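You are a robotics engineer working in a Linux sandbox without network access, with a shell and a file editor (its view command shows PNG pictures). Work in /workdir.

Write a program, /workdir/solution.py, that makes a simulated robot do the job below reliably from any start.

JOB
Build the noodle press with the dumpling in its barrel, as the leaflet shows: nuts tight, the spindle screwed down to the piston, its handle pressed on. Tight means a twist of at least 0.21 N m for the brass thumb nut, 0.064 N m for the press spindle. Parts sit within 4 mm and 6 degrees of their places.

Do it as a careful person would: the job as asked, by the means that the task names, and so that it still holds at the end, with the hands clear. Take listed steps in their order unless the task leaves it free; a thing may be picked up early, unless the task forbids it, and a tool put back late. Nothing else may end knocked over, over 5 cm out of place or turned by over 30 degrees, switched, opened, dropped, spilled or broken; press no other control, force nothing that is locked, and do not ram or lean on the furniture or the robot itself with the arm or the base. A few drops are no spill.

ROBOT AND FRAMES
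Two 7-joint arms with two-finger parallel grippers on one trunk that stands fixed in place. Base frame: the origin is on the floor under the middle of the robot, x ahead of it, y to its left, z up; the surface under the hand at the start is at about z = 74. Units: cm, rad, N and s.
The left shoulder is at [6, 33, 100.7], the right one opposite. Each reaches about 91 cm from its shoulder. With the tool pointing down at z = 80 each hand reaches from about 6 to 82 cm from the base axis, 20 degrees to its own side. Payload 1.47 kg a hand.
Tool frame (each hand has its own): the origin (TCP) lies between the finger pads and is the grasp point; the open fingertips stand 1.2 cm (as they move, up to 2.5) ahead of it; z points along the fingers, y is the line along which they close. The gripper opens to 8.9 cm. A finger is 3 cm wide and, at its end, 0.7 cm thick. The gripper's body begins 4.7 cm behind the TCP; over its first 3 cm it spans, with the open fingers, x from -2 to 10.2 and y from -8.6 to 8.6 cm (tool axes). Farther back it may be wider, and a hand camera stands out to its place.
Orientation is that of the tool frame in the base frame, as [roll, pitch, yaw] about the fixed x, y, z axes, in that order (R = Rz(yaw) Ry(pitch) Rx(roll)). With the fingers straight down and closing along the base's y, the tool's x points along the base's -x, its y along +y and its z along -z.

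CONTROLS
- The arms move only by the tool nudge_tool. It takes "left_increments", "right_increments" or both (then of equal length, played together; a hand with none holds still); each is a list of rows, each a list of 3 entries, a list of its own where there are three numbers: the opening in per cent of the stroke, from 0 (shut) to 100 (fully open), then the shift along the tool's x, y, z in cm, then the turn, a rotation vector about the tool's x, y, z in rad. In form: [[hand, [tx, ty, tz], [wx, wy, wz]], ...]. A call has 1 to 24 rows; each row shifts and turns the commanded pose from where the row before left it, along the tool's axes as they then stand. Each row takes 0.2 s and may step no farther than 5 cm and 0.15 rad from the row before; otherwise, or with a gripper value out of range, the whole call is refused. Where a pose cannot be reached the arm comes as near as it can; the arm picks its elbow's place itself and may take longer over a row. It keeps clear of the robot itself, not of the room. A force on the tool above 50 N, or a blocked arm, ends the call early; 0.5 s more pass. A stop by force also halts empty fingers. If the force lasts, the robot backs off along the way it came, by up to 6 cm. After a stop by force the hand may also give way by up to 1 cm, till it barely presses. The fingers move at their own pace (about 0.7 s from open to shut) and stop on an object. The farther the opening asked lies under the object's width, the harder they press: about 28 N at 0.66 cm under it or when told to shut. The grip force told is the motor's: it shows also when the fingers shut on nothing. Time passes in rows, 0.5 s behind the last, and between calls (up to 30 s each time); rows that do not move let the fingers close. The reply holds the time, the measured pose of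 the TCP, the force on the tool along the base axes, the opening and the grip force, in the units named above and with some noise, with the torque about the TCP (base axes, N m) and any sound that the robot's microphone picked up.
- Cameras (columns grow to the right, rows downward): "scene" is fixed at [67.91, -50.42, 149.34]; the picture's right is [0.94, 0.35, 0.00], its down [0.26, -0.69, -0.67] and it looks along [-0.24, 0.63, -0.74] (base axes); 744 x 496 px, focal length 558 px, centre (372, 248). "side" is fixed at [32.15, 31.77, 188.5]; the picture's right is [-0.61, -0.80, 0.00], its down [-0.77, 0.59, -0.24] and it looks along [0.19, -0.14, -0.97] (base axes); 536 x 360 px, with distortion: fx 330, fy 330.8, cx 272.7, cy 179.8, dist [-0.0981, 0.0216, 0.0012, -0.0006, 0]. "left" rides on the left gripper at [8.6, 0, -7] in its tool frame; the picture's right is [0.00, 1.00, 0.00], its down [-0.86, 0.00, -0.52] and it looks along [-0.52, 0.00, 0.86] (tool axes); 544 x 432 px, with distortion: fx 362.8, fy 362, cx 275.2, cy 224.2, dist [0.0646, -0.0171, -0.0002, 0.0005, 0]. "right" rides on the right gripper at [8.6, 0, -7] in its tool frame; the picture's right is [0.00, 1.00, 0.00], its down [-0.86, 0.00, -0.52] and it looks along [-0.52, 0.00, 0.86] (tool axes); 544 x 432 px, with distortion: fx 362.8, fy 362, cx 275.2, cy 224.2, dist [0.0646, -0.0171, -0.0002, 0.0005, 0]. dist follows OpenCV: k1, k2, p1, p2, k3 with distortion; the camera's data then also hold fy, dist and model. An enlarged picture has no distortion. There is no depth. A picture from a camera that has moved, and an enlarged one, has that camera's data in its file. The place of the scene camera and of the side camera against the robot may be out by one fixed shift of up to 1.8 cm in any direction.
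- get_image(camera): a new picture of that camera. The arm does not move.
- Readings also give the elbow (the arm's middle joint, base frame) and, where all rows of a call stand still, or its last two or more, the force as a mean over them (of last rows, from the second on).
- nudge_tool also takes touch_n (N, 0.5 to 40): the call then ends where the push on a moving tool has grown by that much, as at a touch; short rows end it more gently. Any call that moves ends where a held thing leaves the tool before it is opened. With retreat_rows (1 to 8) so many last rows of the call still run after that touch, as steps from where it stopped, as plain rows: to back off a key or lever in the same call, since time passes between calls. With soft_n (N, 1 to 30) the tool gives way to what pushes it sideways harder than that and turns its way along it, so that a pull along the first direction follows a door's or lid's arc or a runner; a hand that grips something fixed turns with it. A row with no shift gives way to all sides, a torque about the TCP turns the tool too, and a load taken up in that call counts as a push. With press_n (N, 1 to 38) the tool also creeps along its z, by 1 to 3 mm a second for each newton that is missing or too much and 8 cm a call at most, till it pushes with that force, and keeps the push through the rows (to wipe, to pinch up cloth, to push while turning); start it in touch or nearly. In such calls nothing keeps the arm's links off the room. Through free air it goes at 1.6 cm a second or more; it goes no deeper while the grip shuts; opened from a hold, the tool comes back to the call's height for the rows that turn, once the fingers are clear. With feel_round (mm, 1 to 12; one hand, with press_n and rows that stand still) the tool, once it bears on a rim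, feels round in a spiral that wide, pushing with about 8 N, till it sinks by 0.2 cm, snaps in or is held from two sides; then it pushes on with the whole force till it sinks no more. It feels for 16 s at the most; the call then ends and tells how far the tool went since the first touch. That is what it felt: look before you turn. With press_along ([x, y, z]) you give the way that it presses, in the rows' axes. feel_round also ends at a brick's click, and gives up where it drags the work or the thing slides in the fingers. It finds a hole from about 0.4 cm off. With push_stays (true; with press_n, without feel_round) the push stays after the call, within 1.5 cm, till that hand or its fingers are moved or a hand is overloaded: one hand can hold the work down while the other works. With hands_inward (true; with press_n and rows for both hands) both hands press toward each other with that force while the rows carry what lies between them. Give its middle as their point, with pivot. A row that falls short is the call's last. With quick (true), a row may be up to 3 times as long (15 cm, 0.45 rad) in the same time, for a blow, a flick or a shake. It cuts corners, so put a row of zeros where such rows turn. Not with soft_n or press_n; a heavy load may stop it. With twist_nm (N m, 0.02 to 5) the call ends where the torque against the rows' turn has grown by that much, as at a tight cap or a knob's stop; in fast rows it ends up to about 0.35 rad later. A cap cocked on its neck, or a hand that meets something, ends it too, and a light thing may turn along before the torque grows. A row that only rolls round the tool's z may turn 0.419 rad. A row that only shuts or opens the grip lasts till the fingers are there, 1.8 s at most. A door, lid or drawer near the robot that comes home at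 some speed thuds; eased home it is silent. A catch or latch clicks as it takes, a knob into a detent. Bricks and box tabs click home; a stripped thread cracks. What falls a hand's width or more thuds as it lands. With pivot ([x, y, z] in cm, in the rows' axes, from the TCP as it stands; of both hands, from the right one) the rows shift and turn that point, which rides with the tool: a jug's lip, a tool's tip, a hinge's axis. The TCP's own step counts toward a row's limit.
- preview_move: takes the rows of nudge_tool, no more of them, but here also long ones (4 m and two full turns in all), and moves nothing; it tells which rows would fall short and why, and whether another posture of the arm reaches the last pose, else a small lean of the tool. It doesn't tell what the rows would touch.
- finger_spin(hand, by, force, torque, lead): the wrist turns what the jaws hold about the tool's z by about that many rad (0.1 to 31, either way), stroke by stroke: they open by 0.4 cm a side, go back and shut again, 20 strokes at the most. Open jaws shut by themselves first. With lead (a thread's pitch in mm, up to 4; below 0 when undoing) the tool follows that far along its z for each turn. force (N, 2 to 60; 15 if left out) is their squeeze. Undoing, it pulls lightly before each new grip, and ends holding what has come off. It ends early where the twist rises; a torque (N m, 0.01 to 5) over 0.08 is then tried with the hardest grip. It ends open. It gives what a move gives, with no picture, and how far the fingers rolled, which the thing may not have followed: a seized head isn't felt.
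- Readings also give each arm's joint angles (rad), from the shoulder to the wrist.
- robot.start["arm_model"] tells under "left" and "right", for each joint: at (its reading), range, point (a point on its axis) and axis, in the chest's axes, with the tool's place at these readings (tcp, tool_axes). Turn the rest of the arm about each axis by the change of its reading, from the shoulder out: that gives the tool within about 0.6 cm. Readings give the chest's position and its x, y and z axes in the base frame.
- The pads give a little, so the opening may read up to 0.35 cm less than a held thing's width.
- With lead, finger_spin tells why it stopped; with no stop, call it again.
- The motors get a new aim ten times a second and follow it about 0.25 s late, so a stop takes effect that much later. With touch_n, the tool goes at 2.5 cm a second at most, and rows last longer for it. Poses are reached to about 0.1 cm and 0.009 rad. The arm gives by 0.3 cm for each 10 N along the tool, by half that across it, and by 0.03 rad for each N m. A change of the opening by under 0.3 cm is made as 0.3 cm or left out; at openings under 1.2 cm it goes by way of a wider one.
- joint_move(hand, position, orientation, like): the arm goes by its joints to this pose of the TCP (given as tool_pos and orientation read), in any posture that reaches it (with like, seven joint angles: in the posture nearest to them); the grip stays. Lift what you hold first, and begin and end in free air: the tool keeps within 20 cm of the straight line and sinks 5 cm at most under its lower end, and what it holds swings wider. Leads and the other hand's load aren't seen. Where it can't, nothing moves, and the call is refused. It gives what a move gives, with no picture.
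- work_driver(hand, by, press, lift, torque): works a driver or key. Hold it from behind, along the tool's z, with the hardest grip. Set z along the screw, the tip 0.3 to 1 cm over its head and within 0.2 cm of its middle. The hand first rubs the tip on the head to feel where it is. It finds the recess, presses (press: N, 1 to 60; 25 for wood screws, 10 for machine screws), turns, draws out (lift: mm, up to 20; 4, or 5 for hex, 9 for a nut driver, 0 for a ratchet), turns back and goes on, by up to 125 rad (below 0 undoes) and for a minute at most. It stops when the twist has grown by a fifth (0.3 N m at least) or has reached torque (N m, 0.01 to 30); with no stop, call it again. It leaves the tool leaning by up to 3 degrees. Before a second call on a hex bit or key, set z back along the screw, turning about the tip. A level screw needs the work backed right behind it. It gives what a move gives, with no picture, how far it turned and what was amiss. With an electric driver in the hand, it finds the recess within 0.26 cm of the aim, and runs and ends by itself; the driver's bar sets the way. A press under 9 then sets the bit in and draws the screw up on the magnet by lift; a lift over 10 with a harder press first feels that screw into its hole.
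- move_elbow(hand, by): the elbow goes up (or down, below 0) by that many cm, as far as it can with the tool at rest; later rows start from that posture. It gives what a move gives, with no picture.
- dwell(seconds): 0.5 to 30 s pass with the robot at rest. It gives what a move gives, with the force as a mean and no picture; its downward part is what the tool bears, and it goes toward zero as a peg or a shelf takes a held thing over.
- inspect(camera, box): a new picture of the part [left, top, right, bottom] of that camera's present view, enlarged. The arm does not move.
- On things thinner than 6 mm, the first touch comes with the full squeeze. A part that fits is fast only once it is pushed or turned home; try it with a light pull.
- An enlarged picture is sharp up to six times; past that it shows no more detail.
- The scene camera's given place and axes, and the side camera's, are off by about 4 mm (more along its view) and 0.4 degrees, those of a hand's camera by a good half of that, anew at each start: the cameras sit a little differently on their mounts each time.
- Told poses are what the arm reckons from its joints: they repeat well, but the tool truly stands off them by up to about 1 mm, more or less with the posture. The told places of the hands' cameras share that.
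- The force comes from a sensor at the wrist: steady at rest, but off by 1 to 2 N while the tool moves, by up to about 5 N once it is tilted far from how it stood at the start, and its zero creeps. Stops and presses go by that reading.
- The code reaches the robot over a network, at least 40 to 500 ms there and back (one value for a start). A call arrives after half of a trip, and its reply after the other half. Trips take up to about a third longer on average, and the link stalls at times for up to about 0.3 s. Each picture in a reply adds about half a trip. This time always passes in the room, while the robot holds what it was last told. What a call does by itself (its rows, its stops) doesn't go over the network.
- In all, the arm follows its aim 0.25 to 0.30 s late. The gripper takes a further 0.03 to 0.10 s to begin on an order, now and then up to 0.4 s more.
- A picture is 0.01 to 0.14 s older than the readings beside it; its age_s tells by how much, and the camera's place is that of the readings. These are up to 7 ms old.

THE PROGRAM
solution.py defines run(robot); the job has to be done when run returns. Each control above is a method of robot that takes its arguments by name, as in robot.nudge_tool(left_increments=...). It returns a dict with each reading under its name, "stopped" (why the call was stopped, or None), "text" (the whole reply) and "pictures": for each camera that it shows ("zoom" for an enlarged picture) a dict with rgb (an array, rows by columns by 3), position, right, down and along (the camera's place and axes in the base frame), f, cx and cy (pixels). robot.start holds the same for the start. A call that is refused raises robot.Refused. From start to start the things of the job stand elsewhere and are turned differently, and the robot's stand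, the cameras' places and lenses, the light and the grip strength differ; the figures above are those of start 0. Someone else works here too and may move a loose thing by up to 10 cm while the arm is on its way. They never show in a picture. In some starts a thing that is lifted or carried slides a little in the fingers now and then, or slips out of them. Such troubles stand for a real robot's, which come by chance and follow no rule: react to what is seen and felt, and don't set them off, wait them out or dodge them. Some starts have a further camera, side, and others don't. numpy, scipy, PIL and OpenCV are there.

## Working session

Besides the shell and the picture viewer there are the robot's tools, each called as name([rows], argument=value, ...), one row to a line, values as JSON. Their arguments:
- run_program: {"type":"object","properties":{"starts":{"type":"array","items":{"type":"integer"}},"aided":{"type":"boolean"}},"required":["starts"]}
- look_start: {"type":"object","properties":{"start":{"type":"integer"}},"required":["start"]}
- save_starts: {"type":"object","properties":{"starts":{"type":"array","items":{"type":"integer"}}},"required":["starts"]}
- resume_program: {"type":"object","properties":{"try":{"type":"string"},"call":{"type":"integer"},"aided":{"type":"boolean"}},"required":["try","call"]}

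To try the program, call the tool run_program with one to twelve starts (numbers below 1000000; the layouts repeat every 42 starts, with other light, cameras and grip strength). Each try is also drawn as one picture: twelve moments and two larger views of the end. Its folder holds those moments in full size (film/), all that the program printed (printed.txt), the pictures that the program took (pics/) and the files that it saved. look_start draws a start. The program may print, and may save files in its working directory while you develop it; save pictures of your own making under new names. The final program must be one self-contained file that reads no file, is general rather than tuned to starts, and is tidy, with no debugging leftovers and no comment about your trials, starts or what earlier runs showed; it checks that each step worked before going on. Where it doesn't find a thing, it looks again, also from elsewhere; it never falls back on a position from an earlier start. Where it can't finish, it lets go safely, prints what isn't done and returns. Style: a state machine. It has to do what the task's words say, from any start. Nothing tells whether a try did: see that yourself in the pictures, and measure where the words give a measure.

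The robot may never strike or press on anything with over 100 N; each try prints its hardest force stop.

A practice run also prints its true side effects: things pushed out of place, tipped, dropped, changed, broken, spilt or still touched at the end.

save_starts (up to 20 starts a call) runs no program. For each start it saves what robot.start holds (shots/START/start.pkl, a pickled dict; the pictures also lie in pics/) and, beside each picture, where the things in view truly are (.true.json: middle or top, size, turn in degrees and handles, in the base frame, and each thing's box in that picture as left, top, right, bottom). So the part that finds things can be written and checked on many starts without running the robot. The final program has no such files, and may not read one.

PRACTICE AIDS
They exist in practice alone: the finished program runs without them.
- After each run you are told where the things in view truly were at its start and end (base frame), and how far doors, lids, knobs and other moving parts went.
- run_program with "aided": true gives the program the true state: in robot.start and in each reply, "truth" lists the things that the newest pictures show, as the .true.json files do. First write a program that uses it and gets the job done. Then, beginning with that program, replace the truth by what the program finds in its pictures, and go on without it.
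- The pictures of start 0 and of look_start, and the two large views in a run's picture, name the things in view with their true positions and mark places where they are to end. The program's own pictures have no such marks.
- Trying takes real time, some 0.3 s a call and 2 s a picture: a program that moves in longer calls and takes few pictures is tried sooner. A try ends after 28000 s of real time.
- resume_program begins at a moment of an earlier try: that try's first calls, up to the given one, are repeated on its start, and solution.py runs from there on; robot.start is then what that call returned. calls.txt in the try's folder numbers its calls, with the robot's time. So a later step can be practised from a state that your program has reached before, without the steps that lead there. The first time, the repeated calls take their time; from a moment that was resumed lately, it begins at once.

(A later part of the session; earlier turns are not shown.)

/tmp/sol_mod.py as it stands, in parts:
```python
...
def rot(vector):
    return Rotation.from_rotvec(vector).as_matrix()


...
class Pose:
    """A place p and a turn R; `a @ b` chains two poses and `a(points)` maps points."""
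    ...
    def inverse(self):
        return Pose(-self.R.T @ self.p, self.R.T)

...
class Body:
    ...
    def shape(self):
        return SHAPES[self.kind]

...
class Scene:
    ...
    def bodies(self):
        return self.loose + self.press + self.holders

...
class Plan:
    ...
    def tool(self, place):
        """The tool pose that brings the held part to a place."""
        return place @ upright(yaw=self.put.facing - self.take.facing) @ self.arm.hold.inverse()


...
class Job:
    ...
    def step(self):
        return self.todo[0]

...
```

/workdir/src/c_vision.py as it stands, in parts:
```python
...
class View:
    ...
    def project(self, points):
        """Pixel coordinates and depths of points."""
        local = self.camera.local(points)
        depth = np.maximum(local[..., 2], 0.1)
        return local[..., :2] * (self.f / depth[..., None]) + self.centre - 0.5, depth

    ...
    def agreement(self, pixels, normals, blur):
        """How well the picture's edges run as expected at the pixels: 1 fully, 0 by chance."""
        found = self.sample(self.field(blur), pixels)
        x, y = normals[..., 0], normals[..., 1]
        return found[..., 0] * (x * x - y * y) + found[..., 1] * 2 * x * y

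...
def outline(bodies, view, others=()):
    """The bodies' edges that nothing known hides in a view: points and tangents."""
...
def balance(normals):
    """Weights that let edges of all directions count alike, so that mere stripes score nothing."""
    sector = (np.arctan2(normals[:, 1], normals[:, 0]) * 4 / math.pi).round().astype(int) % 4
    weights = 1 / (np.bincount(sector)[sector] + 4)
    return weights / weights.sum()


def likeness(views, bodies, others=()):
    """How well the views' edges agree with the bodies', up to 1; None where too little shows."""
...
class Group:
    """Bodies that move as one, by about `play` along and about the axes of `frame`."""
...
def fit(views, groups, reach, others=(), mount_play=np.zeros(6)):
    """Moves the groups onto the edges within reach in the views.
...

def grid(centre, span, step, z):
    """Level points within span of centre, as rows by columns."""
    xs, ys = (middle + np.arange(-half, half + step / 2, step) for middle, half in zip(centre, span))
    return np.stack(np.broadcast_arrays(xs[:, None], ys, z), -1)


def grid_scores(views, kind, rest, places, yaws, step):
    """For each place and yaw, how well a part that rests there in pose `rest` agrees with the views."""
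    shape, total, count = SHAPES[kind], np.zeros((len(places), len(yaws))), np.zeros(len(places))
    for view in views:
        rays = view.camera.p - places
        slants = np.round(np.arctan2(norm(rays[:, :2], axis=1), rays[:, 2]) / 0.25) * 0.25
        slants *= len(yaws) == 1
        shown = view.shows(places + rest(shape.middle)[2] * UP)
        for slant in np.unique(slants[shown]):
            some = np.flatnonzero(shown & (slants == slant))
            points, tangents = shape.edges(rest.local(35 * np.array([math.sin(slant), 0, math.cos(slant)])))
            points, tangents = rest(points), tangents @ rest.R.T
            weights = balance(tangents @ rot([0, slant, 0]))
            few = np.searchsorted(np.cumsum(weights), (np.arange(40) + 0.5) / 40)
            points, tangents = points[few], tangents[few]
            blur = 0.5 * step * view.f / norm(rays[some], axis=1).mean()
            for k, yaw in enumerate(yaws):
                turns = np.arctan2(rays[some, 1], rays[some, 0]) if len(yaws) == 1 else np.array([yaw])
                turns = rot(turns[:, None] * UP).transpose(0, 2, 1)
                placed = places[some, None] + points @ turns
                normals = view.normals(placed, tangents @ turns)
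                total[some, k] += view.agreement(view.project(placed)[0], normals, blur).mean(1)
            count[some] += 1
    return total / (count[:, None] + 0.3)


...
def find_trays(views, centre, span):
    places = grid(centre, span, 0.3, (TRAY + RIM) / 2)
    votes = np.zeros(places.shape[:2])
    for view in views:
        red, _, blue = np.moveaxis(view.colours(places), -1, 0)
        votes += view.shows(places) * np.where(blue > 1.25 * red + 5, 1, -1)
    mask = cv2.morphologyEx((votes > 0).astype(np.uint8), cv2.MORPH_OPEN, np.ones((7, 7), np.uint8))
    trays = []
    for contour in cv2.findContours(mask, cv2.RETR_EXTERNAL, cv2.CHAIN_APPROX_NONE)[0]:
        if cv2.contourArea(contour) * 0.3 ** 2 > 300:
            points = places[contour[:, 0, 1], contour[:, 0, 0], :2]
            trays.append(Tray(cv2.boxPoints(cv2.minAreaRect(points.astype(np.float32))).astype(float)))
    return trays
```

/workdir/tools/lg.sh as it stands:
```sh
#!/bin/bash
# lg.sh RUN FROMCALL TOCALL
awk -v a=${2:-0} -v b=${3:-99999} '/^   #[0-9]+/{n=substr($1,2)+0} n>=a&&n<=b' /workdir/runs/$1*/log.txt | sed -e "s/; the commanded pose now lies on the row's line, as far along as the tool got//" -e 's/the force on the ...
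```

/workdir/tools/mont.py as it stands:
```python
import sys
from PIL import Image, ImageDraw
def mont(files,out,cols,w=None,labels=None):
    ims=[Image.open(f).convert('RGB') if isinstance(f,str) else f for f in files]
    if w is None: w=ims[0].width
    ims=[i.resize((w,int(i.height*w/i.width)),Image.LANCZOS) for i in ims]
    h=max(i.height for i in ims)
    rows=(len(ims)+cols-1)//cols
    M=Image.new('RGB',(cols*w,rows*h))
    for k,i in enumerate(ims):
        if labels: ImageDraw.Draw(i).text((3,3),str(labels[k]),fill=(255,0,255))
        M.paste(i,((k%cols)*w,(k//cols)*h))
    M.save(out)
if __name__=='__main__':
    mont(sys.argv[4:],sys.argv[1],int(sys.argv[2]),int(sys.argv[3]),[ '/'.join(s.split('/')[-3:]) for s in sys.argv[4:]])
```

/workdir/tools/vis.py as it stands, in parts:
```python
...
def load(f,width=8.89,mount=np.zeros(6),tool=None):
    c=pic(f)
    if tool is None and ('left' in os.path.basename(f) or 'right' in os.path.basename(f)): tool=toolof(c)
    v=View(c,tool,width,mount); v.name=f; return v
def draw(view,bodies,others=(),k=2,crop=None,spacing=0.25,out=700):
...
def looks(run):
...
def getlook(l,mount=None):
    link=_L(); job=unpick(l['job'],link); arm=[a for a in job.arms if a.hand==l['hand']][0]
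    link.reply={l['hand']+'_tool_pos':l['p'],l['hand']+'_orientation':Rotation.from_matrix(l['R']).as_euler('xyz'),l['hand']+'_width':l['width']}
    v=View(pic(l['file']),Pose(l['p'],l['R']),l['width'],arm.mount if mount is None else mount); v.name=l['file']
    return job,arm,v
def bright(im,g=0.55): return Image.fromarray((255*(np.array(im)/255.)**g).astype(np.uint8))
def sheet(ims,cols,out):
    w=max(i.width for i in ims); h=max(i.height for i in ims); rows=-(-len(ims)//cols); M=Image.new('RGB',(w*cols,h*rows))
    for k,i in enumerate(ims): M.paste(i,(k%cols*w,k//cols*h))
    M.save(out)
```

```bash
cd /workdir && tools/lg.sh 030_start25 | awk '/^SCREW nut/,/^CHOOSE/' | grep -E "twist|SCREW" | cut -c1-200 | awk 'NR<60' | sed -e 's/q\[.*\] stopped/ stopped/' | cut -c1-140
```

```text
SCREW nut call 382 t 679 
 #388 [691.2] L nudge 11 {twist_nm: 0.33} p[73.15 10.42 98.06] f[0.3 0.9 3.2] t[-0.14 -0.08 0.02] w2.8 g28.1 q[0.43 0.82 -0.65] 
 #392 [698.8] L nudge 11 {twist_nm: 0.33} p[73.14 10.39 98.03] f[1.1 -0.6 2.7] t[-0.11 -0.06 0.03] w2.69 g27.6 q[0.45 0.83 -0.63] 
 #396 [707.0] L nudge 11 {twist_nm: 0.33} p[73.11 10.34 97.92] f[1.4 0.2 2.2] t[-0.07 -0.04 0.] w2.8 g28.0 q[0.42 0.82 -0.65] 
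 #400 [714.9] L nudge 11 {twist_nm: 0.33} p[73.17 10.38 97.97] f[0.1 -0.2 2.9] t[-0.15 -0.06 0.01] w2.72 g28.7 q[0.45 0.81 -0.64] 
 #404 [723.1] L nudge 11 {twist_nm: 0.33} p[73.17 10.35 97.93] f[0.3 0.4 2.7] t[-0.11 -0.05 0.02] w2.8 g28.0 q[0.42 0.82 -0.65] 
 #408 [730.9] L nudge 11 {twist_nm: 0.33} p[73.12 10.39 97.93] f[-0.2 -0.3 2.9] t[-0.06 0.08 0.03] w2.72 g27.5 q[0.44 0.83 -0.64] 
 #412 [738.8] L nudge 11 {twist_nm: 0.33} p[73.15 10.38 97.84] f[0.4 0.5 2.4] t[-0.04 -0.09 -0.01] w2.8 g27.6 q[0.41 0.82 -0.65] 
 #416 [748.7] L nudge 11 {twist_nm: 0.33} p[73.15 10.36 97.85] f[1. 0.8 1.4] t[0. -0.26 0.03] w2.72 g28.3 q[0.43 0.79 -0.65] 
 #420 [757.0] L nudge 11 {twist_nm: 0.33} p[73.15 10.33 97.75] f[1.2 -0.3 1.7] t[-0.12 -0.11 0.02] w2.8 g27.9 q[0.46 0.82 -0.64] 
 #424 [764.8] L nudge 11 {twist_nm: 0.33} p[73.16 10.39 97.74] f[0. 0.3 2.] t[0.05 -0.17 0.02] w2.72 g28.1 q[0.43 0.82 -0.65] 
 #428 [772.8] L nudge 11 {twist_nm: 0.33} p[73.19 10.37 97.71] f[0.1 0.4 2.2] t[-0.14 -0.13 0.02] w2.8 g27.7 q[0.45 0.81 -0.64] 
 #432 [780.5] L nudge 11 {twist_nm: 0.33} p[73.13 10.42 97.78] f[0.1 0.3 2.1] t[-0.18 -0.12 0.02] w2.72 g27.9 q[0.43 0.83 -0.65] 
 #436 [788.3] L nudge 11 {twist_nm: 0.33} p[73.1 10.36 97.69] f[0.7 0.1 1.8] t[-0.09 0. -0.01] w2.8 g27.6 q[0.46 0.83 -0.64] 
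 #440 [795.8] L nudge 11 {twist_nm: 0.33} p[73.17 10.29 97.59] f[0.1 0.7 -0.5] t[-0.12 -0.12 -0.01] w2.72 g28.2 q[0.42 0.81 -0.64] 
 #444 [804.0] L nudge 11 {twist_nm: 0.33} p[73.19 10.42 97.58] f[-0.6 0.1 -0.3] t[-0.13 -0.08 0.02] w2.8 g28.2 q[0.45 0.81 -0.64] 
 #448 [811.9] L nudge 11 {twist_nm: 0.33} p[73.13 10.34 97.62] f[0.1 0.5 1.7] t[-0.07 -0.05 0.02] w2.72 g27.5 q[0.42 0.83 -0.65] 
 #452 [820.2] L nudge 11 {twist_nm: 0.33} p[73.11 10.32 97.54] f[0.7 0.6 2.5] t[-0.07 -0.03 0.] w2.8 g28.1 q[0.44 0.84 -0.64] 
 #456 [828.5] L nudge 11 {twist_nm: 0.33} p[73.14 10.33 97.5] f[0.1 0.2 -0.4] t[-0.04 -0.03 -0.01] w2.72 g27.8 q[0.46 0.83 -0.63] 
 #460 [836.3] L nudge 11 {twist_nm: 0.33} p[73.16 10.32 97.52] f[-0.1 0. 2.1] t[-0.04 -0.02 0.03] w2.8 g27.9 q[0.43 0.83 -0.64] 
 #464 [843.9] L nudge 11 {twist_nm: 0.33} p[73.14 10.38 97.54] f[-0.2 -0.1 2.6] t[-0.13 -0.08 0.01] w2.72 g28.5 q[0.46 0.83 -0.64] 
 #468 [851.7] L nudge 11 {twist_nm: 0.33} p[73.1 10.39 97.5] f[0.2 -0.1 2.7] t[-0.12 0.01 0.02] w2.8 g27.9 q[0.43 0.84 -0.65] 
 #472 [860.9] L nudge 11 {twist_nm: 0.33} p[73.17 10.38 97.38] f[0.2 0.7 -0.5] t[-0.06 0.02 -0.02] w2.72 g28.0 q[0.44 0.84 -0.64] 
 #476 [869.4] L nudge 11 {twist_nm: 0.33} p[73.15 10.33 97.41] f[0.4 0.7 2.] t[-0.02 -0.06 -0.01] w2.8 g28.1 q[0.47 0.84 -0.63] 
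 #480 [876.9] L nudge 11 {twist_nm: 0.33} p[73.14 10.36 97.37] f[1. 0.2 2.] t[-0.01 0.02 0.01] w2.72 g27.8 q[0.44 0.83 -0.64] 
 #484 [884.6] L nudge 11 {twist_nm: 0.33} p[73.14 10.35 97.35] f[0.1 0.4 2.3] t[-0.05 -0.02 -0.03] w2.8 g27.8 q[0.46 0.84 -0.64] 
 #488 [892.8] L nudge 11 {twist_nm: 0.33} p[73.19 10.39 97.4] f[-0.3 0.4 3.] t[-0.02 -0.07 0.] w2.72 g28.2 q[0.43 0.82 -0.64] 
 #492 [900.7] L nudge 11 {twist_nm: 0.33} p[73.19 10.38 97.38] f[0.1 1.1 4.] t[-0.04 -0.12 0.01] w2.8 g28.1 q[0.45 0.84 -0.64] 
 #496 [908.8] L nudge 11 {twist_nm: 0.33} p[73.19 10.45 97.05] f[0. 0.4 -3.3] t[-0.07 -0.02 -0.03] w2.72 g28.2 q[0.42 0.85 -0.65] 
 #500 [916.3] L nudge 11 {twist_nm: 0.33} p[73.16 10.44 97.25] f[-0.4 0.4 1.7] t[-0.14 -0.02 0.17] w2.8 g27.7 q[0.4 0.83 -0.65] 
 #504 [924.7] L nudge 11 {twist_nm: 0.33} p[73.14 10.44 97.25] f[-0.5 0.4 0.] t[-0.11 0.01 0.36] w2.77 g27.8 q[0.43 0.84 -0.63] 
 #508 [930.9] L nudge 11 {twist_nm: 0.33} p[73.01 10.01 97.26] f[-0.9 -0.1 -0.2] t[-0.06 -0.02 -0.05] w2.77 g28.2  stopped in row 4 : the to
 #512 [935.8] L nudge 11 {twist_nm: 0.33} p[72.95 10.03 97.32] f[-0.4 -0.5 0.] t[-0.04 -0.04 -0.06] w2.72 g27.8  stopped in row 4 : the torq
SCREW nut call 534 t 965 
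 #542 [983.3] L nudge 18 {twist_nm: 0.33} p[62.38 16.25 97.65] f[1.4 -2.1 -0.3] t[-0.21 -0.14 -0.01] w2.72 g28.0 q[0.95 1.47 -2.31] 
 #548 [994.6] L nudge 18 {twist_nm: 0.33} p[62.46 16.29 97.55] f[0.3 -0.8 -0.4] t[-0.09 0. 0.] w2.72 g27.9 q[0.94 1.47 -2.32] 
 #554 [1006.0] L nudge 18 {twist_nm: 0.33} p[62.45 16.24 97.45] f[0.5 -0.8 -0.5] t[-0.22 -0.12 -0.03] w2.69 g28.2 q[0.93 1.46 -2.31] 
 #560 [1017.3] L nudge 18 {twist_nm: 0.33} p[62.49 16.26 97.33] f[1.8 -0.3 2.] t[-0.09 -0.03 0.02] w2.69 g28.0 q[0.93 1.48 -2.31] 
 #566 [1028.6] L nudge 18 {twist_nm: 0.33} p[62.41 16.26 97.25] f[-0.6 -0.6 2.8] t[-0.01 0.09 0.02] w2.69 g28.0 q[0.92 1.48 -2.32] 
 #572 [1040.0] L nudge 18 {twist_nm: 0.33} p[62.44 16.25 97.16] f[0.5 -1.5 1.3] t[-0.28 -0.12 -0.03] w2.69 g28.1 q[0.92 1.48 -2.31] 
 #578 [1052.6] L nudge 24 {twist_nm: 0.33} p[62.59 16.23 97.05] f[4.2 -2.4 -0.1] t[-0.11 -0.12 0.02] w2.69 g27.7 q[0.54 1.5 -0.28] 
 #579 [1056.6] L nudge 17 {twist_nm: 0.33} p[62.47 16.34 97.01] f[-0.5 -0.7 2.3] t[0.02 -0.03 0.02] w2.69 g27.7 q[0.91 1.49 -2.32] 
 #585 [1068.2] L nudge 24 {twist_nm: 0.33} p[62.6 16.36 97.03] f[1.2 0.7 0.2] t[0.01 -0.08 -0.24] w2.72 g27.8  stopped in row 12 : the torqu
 #591 [1075.1] L nudge 24 {twist_nm: 0.33} p[62.48 16.4 96.88] f[0.4 0.7 -0.3] t[-0.03 -0.03 -0.25] w2.69 g27.7  stopped in row 5 : the torq
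SCREW nut call 614 t 1111 
 #622 [1130.0] L nudge 18 {twist_nm: 0.33} p[62.46 3.89 97.64] f[-1.8 -1.4 1.5] t[-0.06 0.07 -0.01] w2.72 g27.9 q[1.05 1.15 -2.34] 
 #628 [1141.6] L nudge 18 {twist_nm: 0.33} p[62.51 3.87 97.57] f[0.5 -0.1 1.8] t[-0.02 -0.01 0.02] w2.69 g27.8 q[1.04 1.16 -2.34] 
 #634 [1153.4] L nudge 18 {twist_nm: 0.33} p[62.58 3.88 97.45] f[-0.5 -0.4 2.1] t[-0.13 -0.07 0.] w2.72 g28.2 q[1.02 1.15 -2.34] 
 #640 [1165.0] L nudge 18 {twist_nm: 0.33} p[62.54 3.89 97.33] f[-1.6 -1.7 -0.5] t[-0.17 -0.01 0.01] w2.69 g27.9 q[1.04 1.16 -2.34] 
 #646 [1176.3] L nudge 18 {twist_nm: 0.33} p[62.55 3.83 97.21] f[1. 0.1 -0.1] t[-0.09 -0.02 0.02] w2.72 g27.9 q[1.03 1.16 -2.34] 
 #652 [1187.8] L nudge 18 {twist_nm: 0.33} p[62.52 3.8 97.19] f[-0.3 0.3 1.8] t[-0.01 -0.03 0.] w2.72 g28.0 q[1.05 1.16 -2.33] 
 #658 [1200.6] L nudge 24 {twist_nm: 0.33} p[62.57 3.75 97.15] f[2.2 -2.3 1.7] t[0.01 -0.03 0.01] w2.72 g27.1 q[0.69 1.18 -0.28] 
 #659 [1204.6] L nudge 17 {twist_nm: 0.33} p[62.51 3.9 97.08] f[-0.1 -1. 2.1] t[-0.01 0.03 0.01] w2.72 g28.2 q[1.05 1.16 -2.33] 
 #665 [1214.8] L nudge 24 {twist_nm: 0.33} p[62.57 3.83 97.] f[0.9 -0.2 0.] t[-0.03 -0.05 -0.24] w2.72 g27.3  stopped in row 12 : the torque
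 #671 [1221.4] L nudge 24 {twist_nm: 0.33} p[62.54 3.86 97.03] f[1. -0.1 -0.1] t[0. -0.06 -0.26] w2.72 g28.3  stopped in row 4 : the torque 
```

```bash
cd /workdir && for r in 0 7 25 3 13; do awk '/^[A-Z_]+ /{st=$1;k=$2} st=="ALIGN" && $1=="fit" && $2==k {printf "%s %s\n", k, $NF}' runs/030_start$r/log.txt; done | awk '{a[$1]=a[$1]" "$2} END{for(k in a) print k, a[k]}' | cut -c1-330; echo; for r in 0 7 25; do awk '/^[A-Z_]+ /{st=$1;k=$2} st=="REACH" && $1=="fit" {printf "%s %s\n", k, $NF}' runs/030_start$r/log.txt; done | awk '{a[$1]=a[$1]" "$2} END{for(k in a) print k, a[k]}'; for r in 0 7 25; do awk '/^[A-Z_]+ /{st=$1;k=$2} $1=="fit" && $2=="foot+" {printf "%s %s\n", k, $NF}' runs/030_start$r/log.txt; done | awk '{a[$1]=a[$1]" "$2} END{for(k in a) print k, a[k]}'
```

```text
spindle  0.77 0.77 0.67 0.67 0.54 0.54 0.49 0.49 0.5 0.5 0.53 0.53
yoke  0.78 0.78 0.78 0.78 0.73 0.72 0.7 0.7 0.66 0.65 0.63 0.63
barrel  0.83 0.83 0.8 0.8 0.84 0.84 0.82 0.82 0.85 0.85 0.82 0.82 0.82 0.84 0.85 0.86
dish  0.81 0.81 0.86 0.86 0.85 0.85 0.88 0.88 0.79 0.8 0.87 0.87 0.83 0.83 0.88 0.87 0.74 0.73 0.8 0.81
nut  0.44 0.44 0.42 0.42 0.57 0.58 0.5 0.5 0.56 0.57 0.54 0.55 0.4 0.4 0.48 0.49 0.6 0.61 0.52 0.52 0.71 0.71 0.62 0.63 0.47 0.47 0.54 0.54 0.54 0.52 0.47 0.48 0.46 0.46 0.61 0.61
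dumpling  0.18 0.29 0.51 0.54 0.22 0.23 0.53 0.49 0.68 0.73 0.78 0.79
leg  0.77 0.77 0.67 0.68 0.62 0.62 0.69 0.69 0.56 0.56 0.53 0.54 0.59 0.58 0.59 0.59 0.59 0.59 0.64 0.64 0.44 0.44 0.55 0.56 0.61 0.59 0.61 0.62 0.45 0.44 0.51 0.51 0.61 0.61 0.66 0.66 0.72 0.73 0.66 0.66 0.63 0.63 0.64 0.64 0.51 0.58 0.28 0.27 0.64 0.64 0.63 0.63 0.66 0.66 0.62 0.62 0.6 0.6 0.63 0.63 0.59 0.61 0.65 0.64 0.64 0.
piston  0.78 0.77 0.68 0.67 0.78 0.78 0.67 0.67 0.79 0.79 0.76 0.76
plate  0.85 0.85 0.84 0.85 0.83 0.85 0.81 0.82 0.83 0.84 0.8 0.81 0.78 0.77 0.81 0.81
cup  0.77 0.77 0.77 0.77 0.77 0.77 0.78 0.78 0.74 0.74 0.75 0.74 0.75 0.75 0.74 0.74
handle  0.55 0.54 0.57 0.56 0.54 0.53 0.55 0.55 0.02 0.02 0.07 0.07
sleeve  0.79 0.79 0.74 0.74 0.8 0.81 0.77 0.77 0.8 0.81 0.76 0.76 0.72 0.72 0.75 0.75 0.81 0.82 0.78 0.78 0.85 0.84 0.82 0.82 0.71 0.71 0.63 0.64 0.62 0.62 0.62 0.62 0.74 0.74 0.71 0.71

spindle  0.85 0.81 0.74 0.71 0.79 0.8
yoke  0.87 0.85 0.81 0.84 0.79 0.8
barrel  0.91 0.89 0.9 0.9 0.86 0.88 0.85 0.85
dish  0.91 0.84 0.89 0.85 0.86 0.84
nut  0.76 0.71 0.73 0.73 0.69 0.72 0.71 0.71 0.7 0.72 0.75 0.73 0.7 0.67 0.72 0.68 0.71 0.67
dumpling  0.96 0.95 0.96 0.96 0.98 0.98
leg  0.62 0.64 0.61 0.63 0.45 0.57 0.61 0.61 0.66 0.69 0.44 0.46 0.54 0.55 0.78 0.79 0.5 0.56
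piston  0.85 0.84 0.84 0.87 0.87 0.88 0.89 0.87
plate  0.95 0.95 0.94 0.93 0.94 0.94
cup  0.86 0.88 0.89 0.89 0.85 0.86
handle  0.64 0.62 0.64 0.61 0.61 0.61
sleeve  0.86 0.86 0.86 0.88 0.8 0.83 0.83 0.83 0.82 0.83 0.82 0.85 0.83 0.84 0.92 0.92 0.83 0.81
spindle  0.59 0.6 0.67 0.71 0.7 0.73 0.68 0.65 0.69 0.66
yoke  0.72 0.68 0.67 0.71 0.67 0.69
barrel  0.73 0.71 0.77 0.78 0.78 0.76 0.73 0.62 0.67
dish  0.71 0.74 0.7
nut  0.71 0.71 0.69 0.77 0.72 0.69 0.79 0.7 0.71 0.73 0.7 0.73 0.72 0.7 0.71 0.69 0.67 0.66 0.66 0.66 0.7 0.66 0.67 0.67 0.67 0.65 0.7
dumpling  0.76 0.7 0.74 0.77 0.73 0.77 0.62 0.75 0.7
leg  0.72 0.65 0.59 0.54 0.6 0.57 0.53 0.52 0.73 0.69 0.76 0.74 0.71 0.74 0.75 0.67 0.64 0.65 0.7 0.69 0.63 0.6 0.59
piston  0.75 0.73 0.71 0.77 0.73 0.71 0.67 0.75 0.68
plate  0.66 0.72 0.63 0.76 0.6 0.7
cup  0.56 0.59 0.7 0.84 0.65 0.74 0.73 0.57 0.67
handle  0.63 0.63 0.63 0.62 0.56 0.6
sleeve  0.73 0.72 0.72 0.73 0.72 0.73 0.71 0.72 0.73 0.8 0.78 0.67 0.69 0.69 0.65 0.7 0.66 0.65 0.67 0.69
```

```bash
cd /workdir && tools/lg.sh 030_start25 | awk '/^REACH handle/,/^FINISH/' | cut -c1-190; cat > /tmp/a.py <<'E'
import sys; sys.path.insert(0,'/workdir/tools')
from vis import *
ims=[]
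for run,kind in(('030_start25','handle'),('030_start7','dumpling')):
    L=looks(run)
    for n,l in L.items():
        if l['state']=='ALIGN':
            job,arm,v=getlook(l)
            if job.step.kind==kind: print(run,n); ims.append(bright(draw(v,[arm.load],k=1.2)))
sheet(ims,2,'/tmp/o.png')
E
python3 /tmp/a.py
```

```text
REACH handle call 773 t 1458 left lean 10 facing 90->270 
 #774 [1458.6] L nudge 1 p[65.65 9.63 105.9] f[0. 0.3 -1.1] t[0. 0. -0.01] w4.03 g0.0 q[-0.07 0.9 1.14] 
 #775 [1463.3] L nudge 20 p[76.44 35.52 84.95] f[-0.7 0.8 -0.4] t[-0.1 -0.11 0.02] w4.03 g0.0 q[0.28 0.78 -1.58] 
 fit handle d[0.14 0.1 0.] r[0. 0. 0.22] -> [76.7 34.54 74.4] top [76.7 34.54 76.87] yaw -177.6 like 0.61
 #777 [1464.3] L nudge 1 p[76.73 35.51 82.42] f[0. 0.1 0.3] t[0. -0.02 -0.01] w4.03 g0.0 q[0.28 0.84 -1.58] 
 #778 [1465.1] L nudge 1 p[76.62 35.53 81.79] f[-0.1 0.5 -0.3] t[-0.06 -0.03 0.01] w4.03 g0.1 q[0.27 0.81 -1.58] 
 fit handle d[-0.08 -0.06 -0.] r[0. 0. 0.82] -> [76.62 34.48 74.4] top [76.62 34.48 76.87] yaw -176.7 like 0.61
GRASP handle call 779 t 1465 
 #780 [1468.0] L nudge 10 {touch_n: 7} p[76.57 34.82 78.03] f[0.2 1.3 -0.1] t[-0.16 0.02 0.] w4.03 g0.1 q[0.27 0.86 -1.56] 
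 #781 [1469.2] L nudge 1 p[76.6 34.78 78.01] f[-0.2 0.6 -0.5] t[-0.09 -0.05 0.02] w2.21 g27.8 q[0.27 0.86 -1.56] 
 #782 [1470.8] L nudge 5 p[76.56 34.8 81.49] f[0. 0.6 -1.5] t[-0.07 0. 0.] w2.21 g27.9 q[0.27 0.84 -1.56] 
ALIGN handle call 782 t 1471 
 #783 [1474.3] L nudge 14 p[63. 13.39 107.84] f[-0.1 0.6 -1.3] t[-0.07 -0.02 0.01] w2.21 g27.6 q[0.39 1.17 -1.22] 
 fit handle d[0.01 -0.19 0.08] r[-0.19 0. -0.06] -> [63. 12.9 104.31] top [62.99 12.91 106.78] yaw -179.8 like 0.02
 fit handle d[0. -0.01 0.02] r[0. 0. -0.04] -> [63. 12.89 104.33] top [62.99 12.9 106.8] yaw -179.8 like 0.02
 fit foot+ d[-0.07 0.06 0.] r[0. 0. -0.02] -> [66.06 10.13 74.] top [66.06 10.13 77.2] yaw 0.2 like 0.56
 fit spindle d[0.01 -0.01 0.] r[0. 0. 0.] -> [66.04 10.14 92.2] top [66.04 10.14 100.7] yaw 0.2 like 0.5
 #785 [1477.1] L nudge 4 p[66.07 10.59 105.17] f[-0.1 0.6 -1.3] t[-0.09 -0.02 0.01] w2.21 g27.7 q[0.38 0.99 -1.18] 
 fit handle d[-0.02 0.11 -0.01] r[0.63 0.02 -0.08] -> [66.05 10.2 101.65] top [66.04 10.18 104.12] yaw -179.9 like 0.07
 fit handle d[0.01 0.02 -0.03] r[0.45 -0. -0.02] -> [66.06 10.22 101.62] top [66.05 10.18 104.09] yaw -179.9 like 0.07
SEAT handle call 786 t 1477 
 #787 [1479.0] L nudge 2 p[66.07 10.62 104.62] f[-0.1 0.6 -1.2] t[-0.07 -0.02 0.01] w2.21 g28.5 q[0.39 1.03 -1.18] 
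 #788 [1481.1] L nudge 14 {touch_n: 5} p[66.07 10.63 104.43] f[-0.4 0.6 -0.2] t[-0.09 -0.07 0.02] w2.21 g27.9 q[0.39 1.04 -1.18] stopped in row 8 : TOUCH
 #789 [1492.1] L nudge 5 {press_n: 10, feel_round: 4} p[66.16 9.88 103.12] f[-0.1 0. 0.2] t[-0.08 -0.01 0.01] w2.21 g27.9 q[0.38 1.07 -1.18] the left tool went since the first touch: [0.09, 
 #790 [1495.1] L nudge 12 {touch_n: 19} p[66.18 9.86 103.08] f[-1.6 -0.1 13.1] t[-0.04 0.11 0.02] w2.21 g27.7 q[0.39 1.09 -1.18] 
RELEASE handle call 790 t 1495 
 #791 [1496.9] L nudge 1 p[66.15 9.88 103.1] f[-0.3 0.7 -0.6] t[-0.09 -0.04 0.01] w3.95 g0.0 q[0.38 1.09 -1.18] 
 #792 [1498.1] L nudge 3 p[66.16 10.69 105.96] f[-0.2 0.6 -0.8] t[-0.09 -0.04 0.01] w3.95 g0.1 q[0.38 0.96 -1.18] 
 #793 [1499.1] L nudge 2 p[66.12 10.6 107.1] f[-0.2 0.4 -0.7] t[-0.06 -0.03 0.01] w3.95 g0.0 q[0.38 0.92 -1.18] 
CHECK handle call 793 t 1499 
 #795 [1501.2] L nudge 7 p[66.17 10.04 114.93] f[-0.2 0.6 -0.8] t[-0.09 -0.05 0.] w3.95 g0.1 q[0.31 0.8 -0.68] 
 fit foot+ d[-0.02 0. 0.] r[0. 0. -0.24] -> [66.04 10.13 74.] top [66.04 10.13 77.2] yaw -0.0 like 0.6
 fit handle d[-0.01 0. 0.24] r[-0.91 -1.94 -0.] -> [66.01 10.15 99.74] top [65.93 10.19 102.21] yaw -0.0 like 0.56
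 verdict ([0.583858199785819, 0.5423888217508394], array([-0.01, 0. , 0.24]), 0.037406212492882555)
PRESS handle call 796 t 1501 
 #797 [1503.4] L nudge 1 p[66.16 10.05 114.93] f[-0.3 0.7 -0.8] t[-0.1 -0.05 0.] w0.0 g22.9 q[0.31 0.8 -0.68] 
 #798 [1504.6] L nudge 3 p[65.98 10.24 105.61] f[-0.1 0.8 -0.7] t[-0.13 -0.03 -0.01] w0.0 g22.7 q[0.32 1.3 -0.73] 
 #799 [1507.4] L nudge 16 {touch_n: 6} p[65.99 10.2 104.91] f[-0.2 0.5 -0.4] t[-0.1 -0.04 0.] w0.0 g22.7 q[0.32 1.32 -0.73] stopped in row 11 : TOUCH
 #800 [1510.4] L nudge 12 {press_n: 22} p[65.96 10.18 104.77] f[-5.7 3.1 21.9] t[0.13 0.17 0.03] w0.0 g21.7 q[0.32 1.34 -0.73] heard: snap
 #801 [1511.3] L nudge 1 p[66.07 10.23 106.74] f[0. 0.1 -0.9] t[-0.02 -0.03 0.01] w0.0 g22.7 q[0.32 1.24 -0.72] 
 #802 [1512.5] L nudge 3 p[65.89 10.15 108.74] f[-0.2 0.5 -0.6] t[-0.07 -0.05 -0.01] w0.0 g22.6 q[0.32 1.2 -0.71] 
CHOOSE call 802 t 1512 
FINISH call 802 t 1512 
030_start25 784
030_start25 786
030_start7 193
030_start7 195
```

View /tmp/o.png

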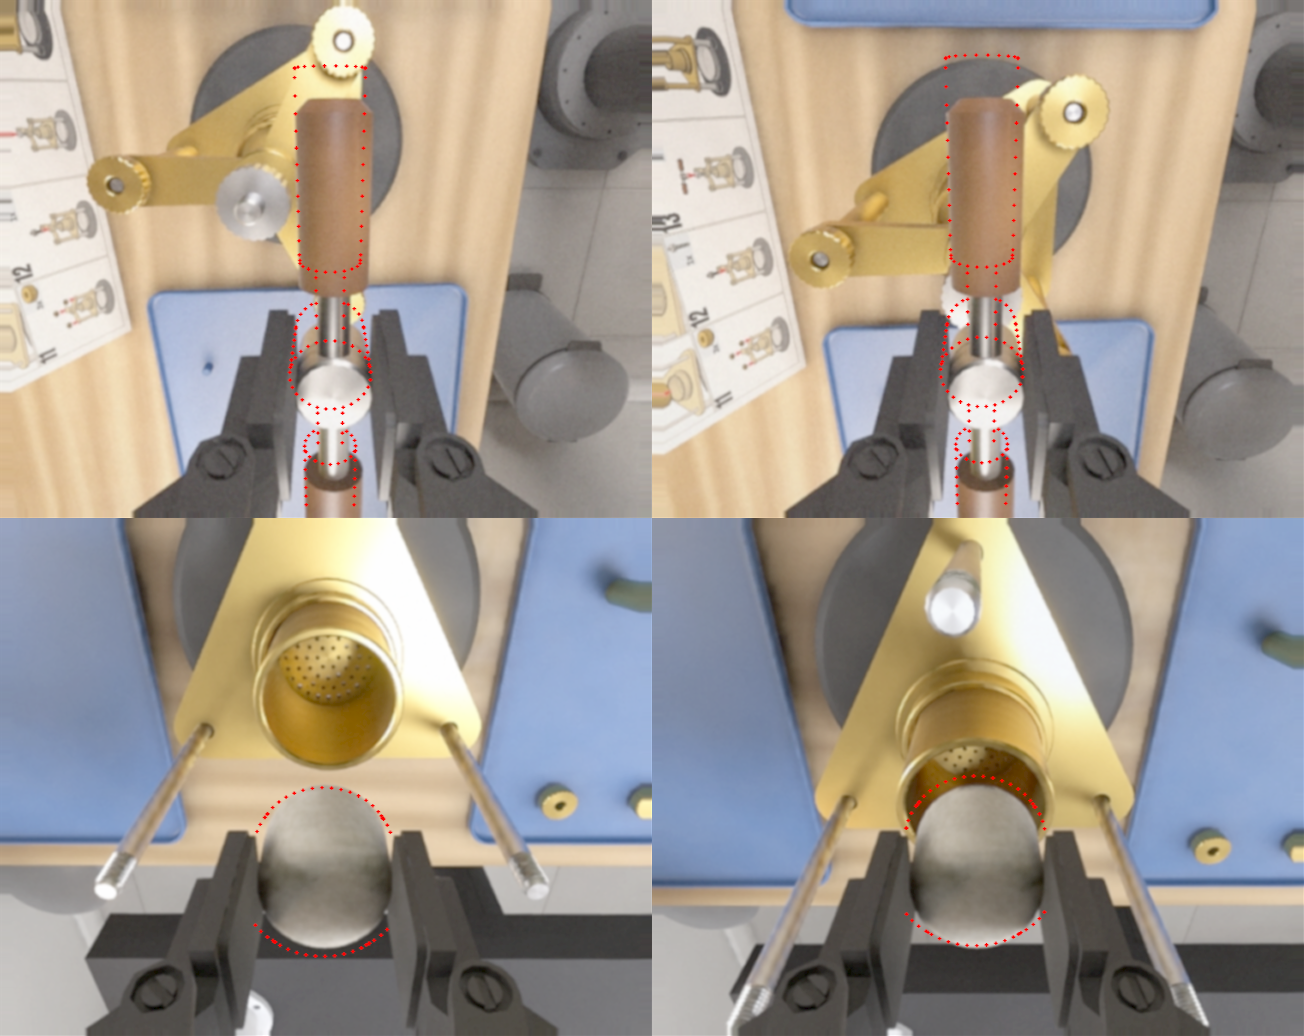

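```bash
cd /workdir && cp -r src /tmp/src_030 && python3 - <<'E'
import re
p='src/c_vision.py'; s=open(p).read()
s=s.replace('''def grid(centre, span, step, z):''','''def sample_edges(points, tangents, weights, count):
    """So many of some edge points and their tangents, drawn by weight."""
    few = np.searchsorted(np.cumsum(weights), (np.arange(count) + 0.5) / count)
    return points[few], tangents[few]


def best_move(views, bodies, moves, step, others):
    """That one of some moves, about step apart, after which bodies agree best with the views."""
    turns, shifts = np.array([move.R.T for move in moves]), np.array([move.p for move in moves])
    scores = np.zeros(len(moves))
    for view in views:
        points, tangents = outline(bodies, view, others)
        if len(points):
            points, tangents = sample_edges(points, tangents, balance(view.normals(points, tangents)), 160)
            placed = points @ turns + shifts[:, None]
            pixels, depth = view.project(placed)
            normals = view.normals(placed, tangents @ turns)
            scores += view.agreement(pixels, normals, 0.4 * step * view.f / depth.mean()).mean(1)
    return moves[scores.argmax()]


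def track(views, bodies, frame, play, spans, step, least, others):
    """Fits bodies that may have moved as one, by a little (play) or by as much as spans.

    Both are along and about the axes of frame. Tells whether they were found with the least likeness.
    """
    start, best = [body.pose for body in bodies], (least, None)
    steps = np.repeat([step, step / bodies[0].shape.radius], 3)
    counts = np.round(np.array(spans) / steps)
    amounts = steps * list(itertools.product(*(np.arange(-count, count + 1) for count in counts)))
    moves = [frame @ Pose(amount[:3], R) @ frame.inverse() for amount, R in zip(amounts, rot(amounts[:, 3:]))]
    for move, handicap in ((Pose(), 0), (best_move(views, bodies, moves, step, others), 0.05)):
        for body, pose in zip(bodies, start):
            body.pose = move @ pose
        for reach in (1.5 * step, 0.2):
            fit(views, [Group(bodies, play, move @ frame)], reach, others)
        score = (likeness(views, bodies, others) or 0) - handicap
        if score > best[0]:
            best = (score, [body.pose for body in bodies])
    for body, pose in zip(bodies, best[1] or start):
        body.pose = pose
    return bool(best[1])


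def grid(centre, span, step, z):''')
s=s.replace('''            weights = balance(tangents @ rot([0, slant, 0]))
            few = np.searchsorted(np.cumsum(weights), (np.arange(40) + 0.5) / 40)
            points, tangents = points[few], tangents[few]
''','''            points, tangents = sample_edges(points, tangents, balance(tangents @ rot([0, slant, 0])), 40)
''')
s=s.replace('''    mask = cv2.morphologyEx((votes > 0).astype(np.uint8), cv2.MORPH_OPEN, np.ones((7, 7), np.uint8))
    trays = []
    for contour in cv2.findContours(mask, cv2.RETR_EXTERNAL, cv2.CHAIN_APPROX_NONE)[0]:
        if cv2.contourArea(contour) * 0.3 ** 2 > 300:''','''    mask, trays = (votes > 0).astype(np.uint8), []
    for operation, size in ((cv2.MORPH_OPEN, 3), (cv2.MORPH_CLOSE, 11), (cv2.MORPH_OPEN, 7)):
        mask = cv2.morphologyEx(mask, operation, np.ones((size, size), np.uint8))
    for contour in cv2.findContours(mask, cv2.RETR_EXTERNAL, cv2.CHAIN_APPROX_NONE)[0]:
        if cv2.contourArea(cv2.convexHull(contour)) * 0.3 ** 2 > 300:''')
open(p,'w').write(s)
E
cat > /tmp/b.py <<'E'
import sys; sys.path.insert(0,'/workdir/tools')
from vis import *
rng=np.random.default_rng(0)
def see(job,arm,v,least=0.33):
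    roll=0.03 if job.step.kind=='dish' else 0.003
    return track([v],[arm.load],v.tool,[0.2,0.05,0.1,roll,0.02,0.003],[2.4,0,2.4,0,0,0],0.2,least,job.scene.press)
for run in sys.argv[1:]:
    L=looks(run); seen=set()
    for n,l in L.items():
        if l['state']=='ALIGN':
            job,arm,v=getlook(l); k=job.step.kind
            p0=arm.load.pose; t=time.time(); ok=see(job,arm,v); t=time.time()-t; p1=arm.load.pose
            out=f"{n} {k:8s} {ok} d{v.tool.R.T@(p1.p-p0.p)} l{likeness([v],[arm.load],job.scene.press):.2f} {t:.1f}s |"
            for d in([0.8,0,0],[-0.8,0,0],[0,0,-1.2],[.5,0,-.5]):
                arm.load.pose=p1+v.tool.R@d; ok=see(job,arm,v); e=v.tool.R.T@(arm.load.pose.p-p1.p); out+=f" {int(ok)}({e[0]:.2f} {e[2]:.2f})"
            print(out)
E
python3 /tmp/b.py 030_start25 | cut -c1-150
```

```text
38 dish     True d[-0.085 -0.109  0.131] l0.80 0.2s | 1(-0.04 0.14) 1(-0.04 0.14) 1(-0.05 0.15) 1(-0.03 0.11)
40 dish     True d[-0.006 -0.014  0.034] l0.87 0.1s | 1(-0.01 0.02) 1(-0.00 0.02) 1(-0.01 0.02) 1(-0.02 0.08)
60 leg      True d[-0.257  0.037  0.413] l0.61 0.1s | 1(0.11 -0.20) 1(0.11 -0.20) 1(0.11 -0.20) 1(0.33 -0.47)
62 leg      True d[-0.053 -0.021  0.057] l0.61 0.1s | 1(0.10 -0.13) 1(0.32 -0.39) 1(0.14 -0.18) 1(0.22 -0.28)
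81 leg      True d[ 2.099 -0.001  2.176] l0.51 0.1s | 0(0.80 -0.00) 1(-2.21 -1.92) 1(-2.35 -1.80) 1(0.26 -0.53)
83 leg      True d[ 0.023 -0.011 -0.004] l0.51 0.1s | 1(0.02 -0.04) 1(0.08 -0.16) 1(0.20 -0.41) 1(0.42 -0.50)
104 leg      True d[ 0.105 -0.039  0.061] l0.61 0.1s | 1(-0.01 0.01) 1(-0.40 0.77) 1(-0.42 0.79) 1(0.34 -0.52)
106 leg      True d[-0.015 -0.04  -0.034] l0.66 0.1s | 1(0.36 -0.59) 1(0.37 -0.59) 1(0.36 -0.59) 1(0.31 -0.51)
127 plate    True d[-0.086  0.048  0.029] l0.84 0.1s | 1(0.00 -0.01) 1(0.00 -0.01) 1(0.00 -0.01) 1(0.00 -0.01)
129 plate    True d[ 0.066  0.09  -0.005] l0.81 0.1s | 1(0.00 -0.01) 1(0.00 -0.01) 1(0.00 -0.01) 1(0.00 -0.01)
148 cup      True d[-0.072  0.086  0.09 ] l0.74 0.1s | 1(-0.13 0.07) 1(-0.13 0.07) 1(-0.13 0.07) 1(0.05 -0.04)
150 cup      True d[ 0.038 -0.023 -0.033] l0.75 0.1s | 1(-0.00 0.00) 1(0.03 0.09) 1(-0.01 0.00) 1(0.00 -0.02)
185 barrel   True d[-0.073  0.056  0.045] l0.85 0.1s | 1(-0.00 0.01) 1(-0.00 0.01) 1(-0.00 0.01) 1(-0.00 0.01)
187 barrel   True d[-0.011  0.006  0.059] l0.82 0.1s | 1(-0.00 0.00) 1(-0.00 0.00) 1(-0.00 0.01) 1(0.06 -0.15)
216 dumpling True d[-0.118 -0.11   0.057] l0.72 0.1s | 1(-0.10 0.15) 1(-0.24 0.21) 1(-0.34 0.40) 1(-0.26 0.25)
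218 dumpling True d[-0.037 -0.036  0.057] l0.78 0.1s | 1(-0.17 0.20) 1(-0.46 0.39) 1(-0.46 0.39) 1(-0.22 0.28)
255 piston   True d[-0.036  0.038  0.067] l0.79 0.1s | 1(-0.01 0.02) 1(-0.01 0.02) 1(-0.01 0.02) 1(0.21 -0.35)
257 piston   True d[-0.027  0.044  0.054] l0.76 0.1s | 1(0.38 -0.55) 1(0.08 -0.12) 1(0.40 -0.57) 1(0.29 -0.45)
278 sleeve   True d[-0.006  0.029 -0.013] l0.71 0.1s | 1(-0.04 0.07) 1(-0.04 0.07) 1(-0.04 0.07) 1(0.19 -0.35)
280 sleeve   True d[-0.007 -0.03  -0.007] l0.64 0.1s | 1(-0.05 0.08) 1(-0.05 0.07) 1(-0.05 0.08) 1(0.19 -0.32)
304 sleeve   True d[-0.028  0.02  -0.017] l0.62 0.1s | 1(-0.04 0.08) 1(-0.04 0.07) 1(-0.05 0.08) 1(0.30 -0.41)
306 sleeve   True d[ 0.021 -0.002 -0.016] l0.62 0.1s | 1(-0.28 0.63) 1(-0.14 0.33) 1(-0.13 0.34) 1(0.26 -0.44)
328 sleeve   True d[-0.009  0.025  0.011] l0.74 0.1s | 1(0.01 -0.01) 1(-0.04 0.07) 1(-0.04 0.08) 1(0.19 -0.33)
330 sleeve   True d[ 0.005 -0.001 -0.026] l0.71 0.1s | 1(-0.04 0.08) 1(-0.04 0.08) 1(-0.04 0.08) 1(0.20 -0.34)
351 yoke     True d[-0.052 -0.004 -0.079] l0.65 0.2s | 1(-0.00 0.00) 1(-0.00 0.00) 1(-0.00 0.00) 1(0.01 -0.02)
353 yoke     True d[-0.001 -0.003  0.041] l0.63 0.2s | 1(-0.00 0.00) 1(-0.00 0.00) 1(-0.00 0.00) 1(0.08 -0.08)
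371 nut      True d[-0.55   0.027  0.535] l0.53 0.1s | 1(0.02 -0.03) 1(0.02 -0.04) 1(0.02 -0.03) 1(0.06 -0.08)
374 nut      True d[-0.007 -0.015 -0.016] l0.54 0.1s | 1(-0.53 0.46) 1(-0.61 0.54) 1(-0.52 0.45) 1(-0.58 0.50)
524 nut      True d[-1.099  0.009  1.005] l0.62 0.1s | 1(0.22 -0.20) 1(0.24 -0.22) 1(0.23 -0.21) 1(0.54 -0.51)
526 nut      True d[-0.02  -0.04   0.036] l0.41 0.1s | 1(-0.86 0.75) 1(-0.84 0.73) 1(-0.85 0.74) 1(-0.94 0.85)
604 nut      True d[-0.069 -0.021 -0.012] l0.46 0.1s | 1(-1.01 0.95) 1(-1.02 0.96) 1(-0.89 1.00) 1(-1.10 1.04)
606 nut      True d[-0.881 -0.051  0.958] l0.70 0.1s | 1(-0.17 0.16) 1(-0.11 0.10) 1(-0.35 0.34) 1(-0.06 0.04)
684 spindle  True d[-0.084  0.095  0.014] l0.50 0.1s | 1(-0.00 0.00) 1(-0.04 0.05) 1(-0.04 0.05) 1(0.17 -0.28)
686 spindle  True d[0.004 0.002 0.031] l0.53 0.1s | 1(-0.00 0.00) 1(-0.00 0.00) 1(-0.00 0.00) 1(0.15 -0.22)
784 handle   True d[-0.559  0.021 -0.206] l0.52 0.1s | 1(0.01 0.01) 1(0.01 0.01) 1(0.01 0.01) 1(0.01 0.00)
786 handle   True d[-0.753  0.022 -0.172] l0.52 0.1s | 1(-0.01 0.04) 1(-0.01 0.04) 1(-0.01 0.04) 1(0.64 -0.69)
```

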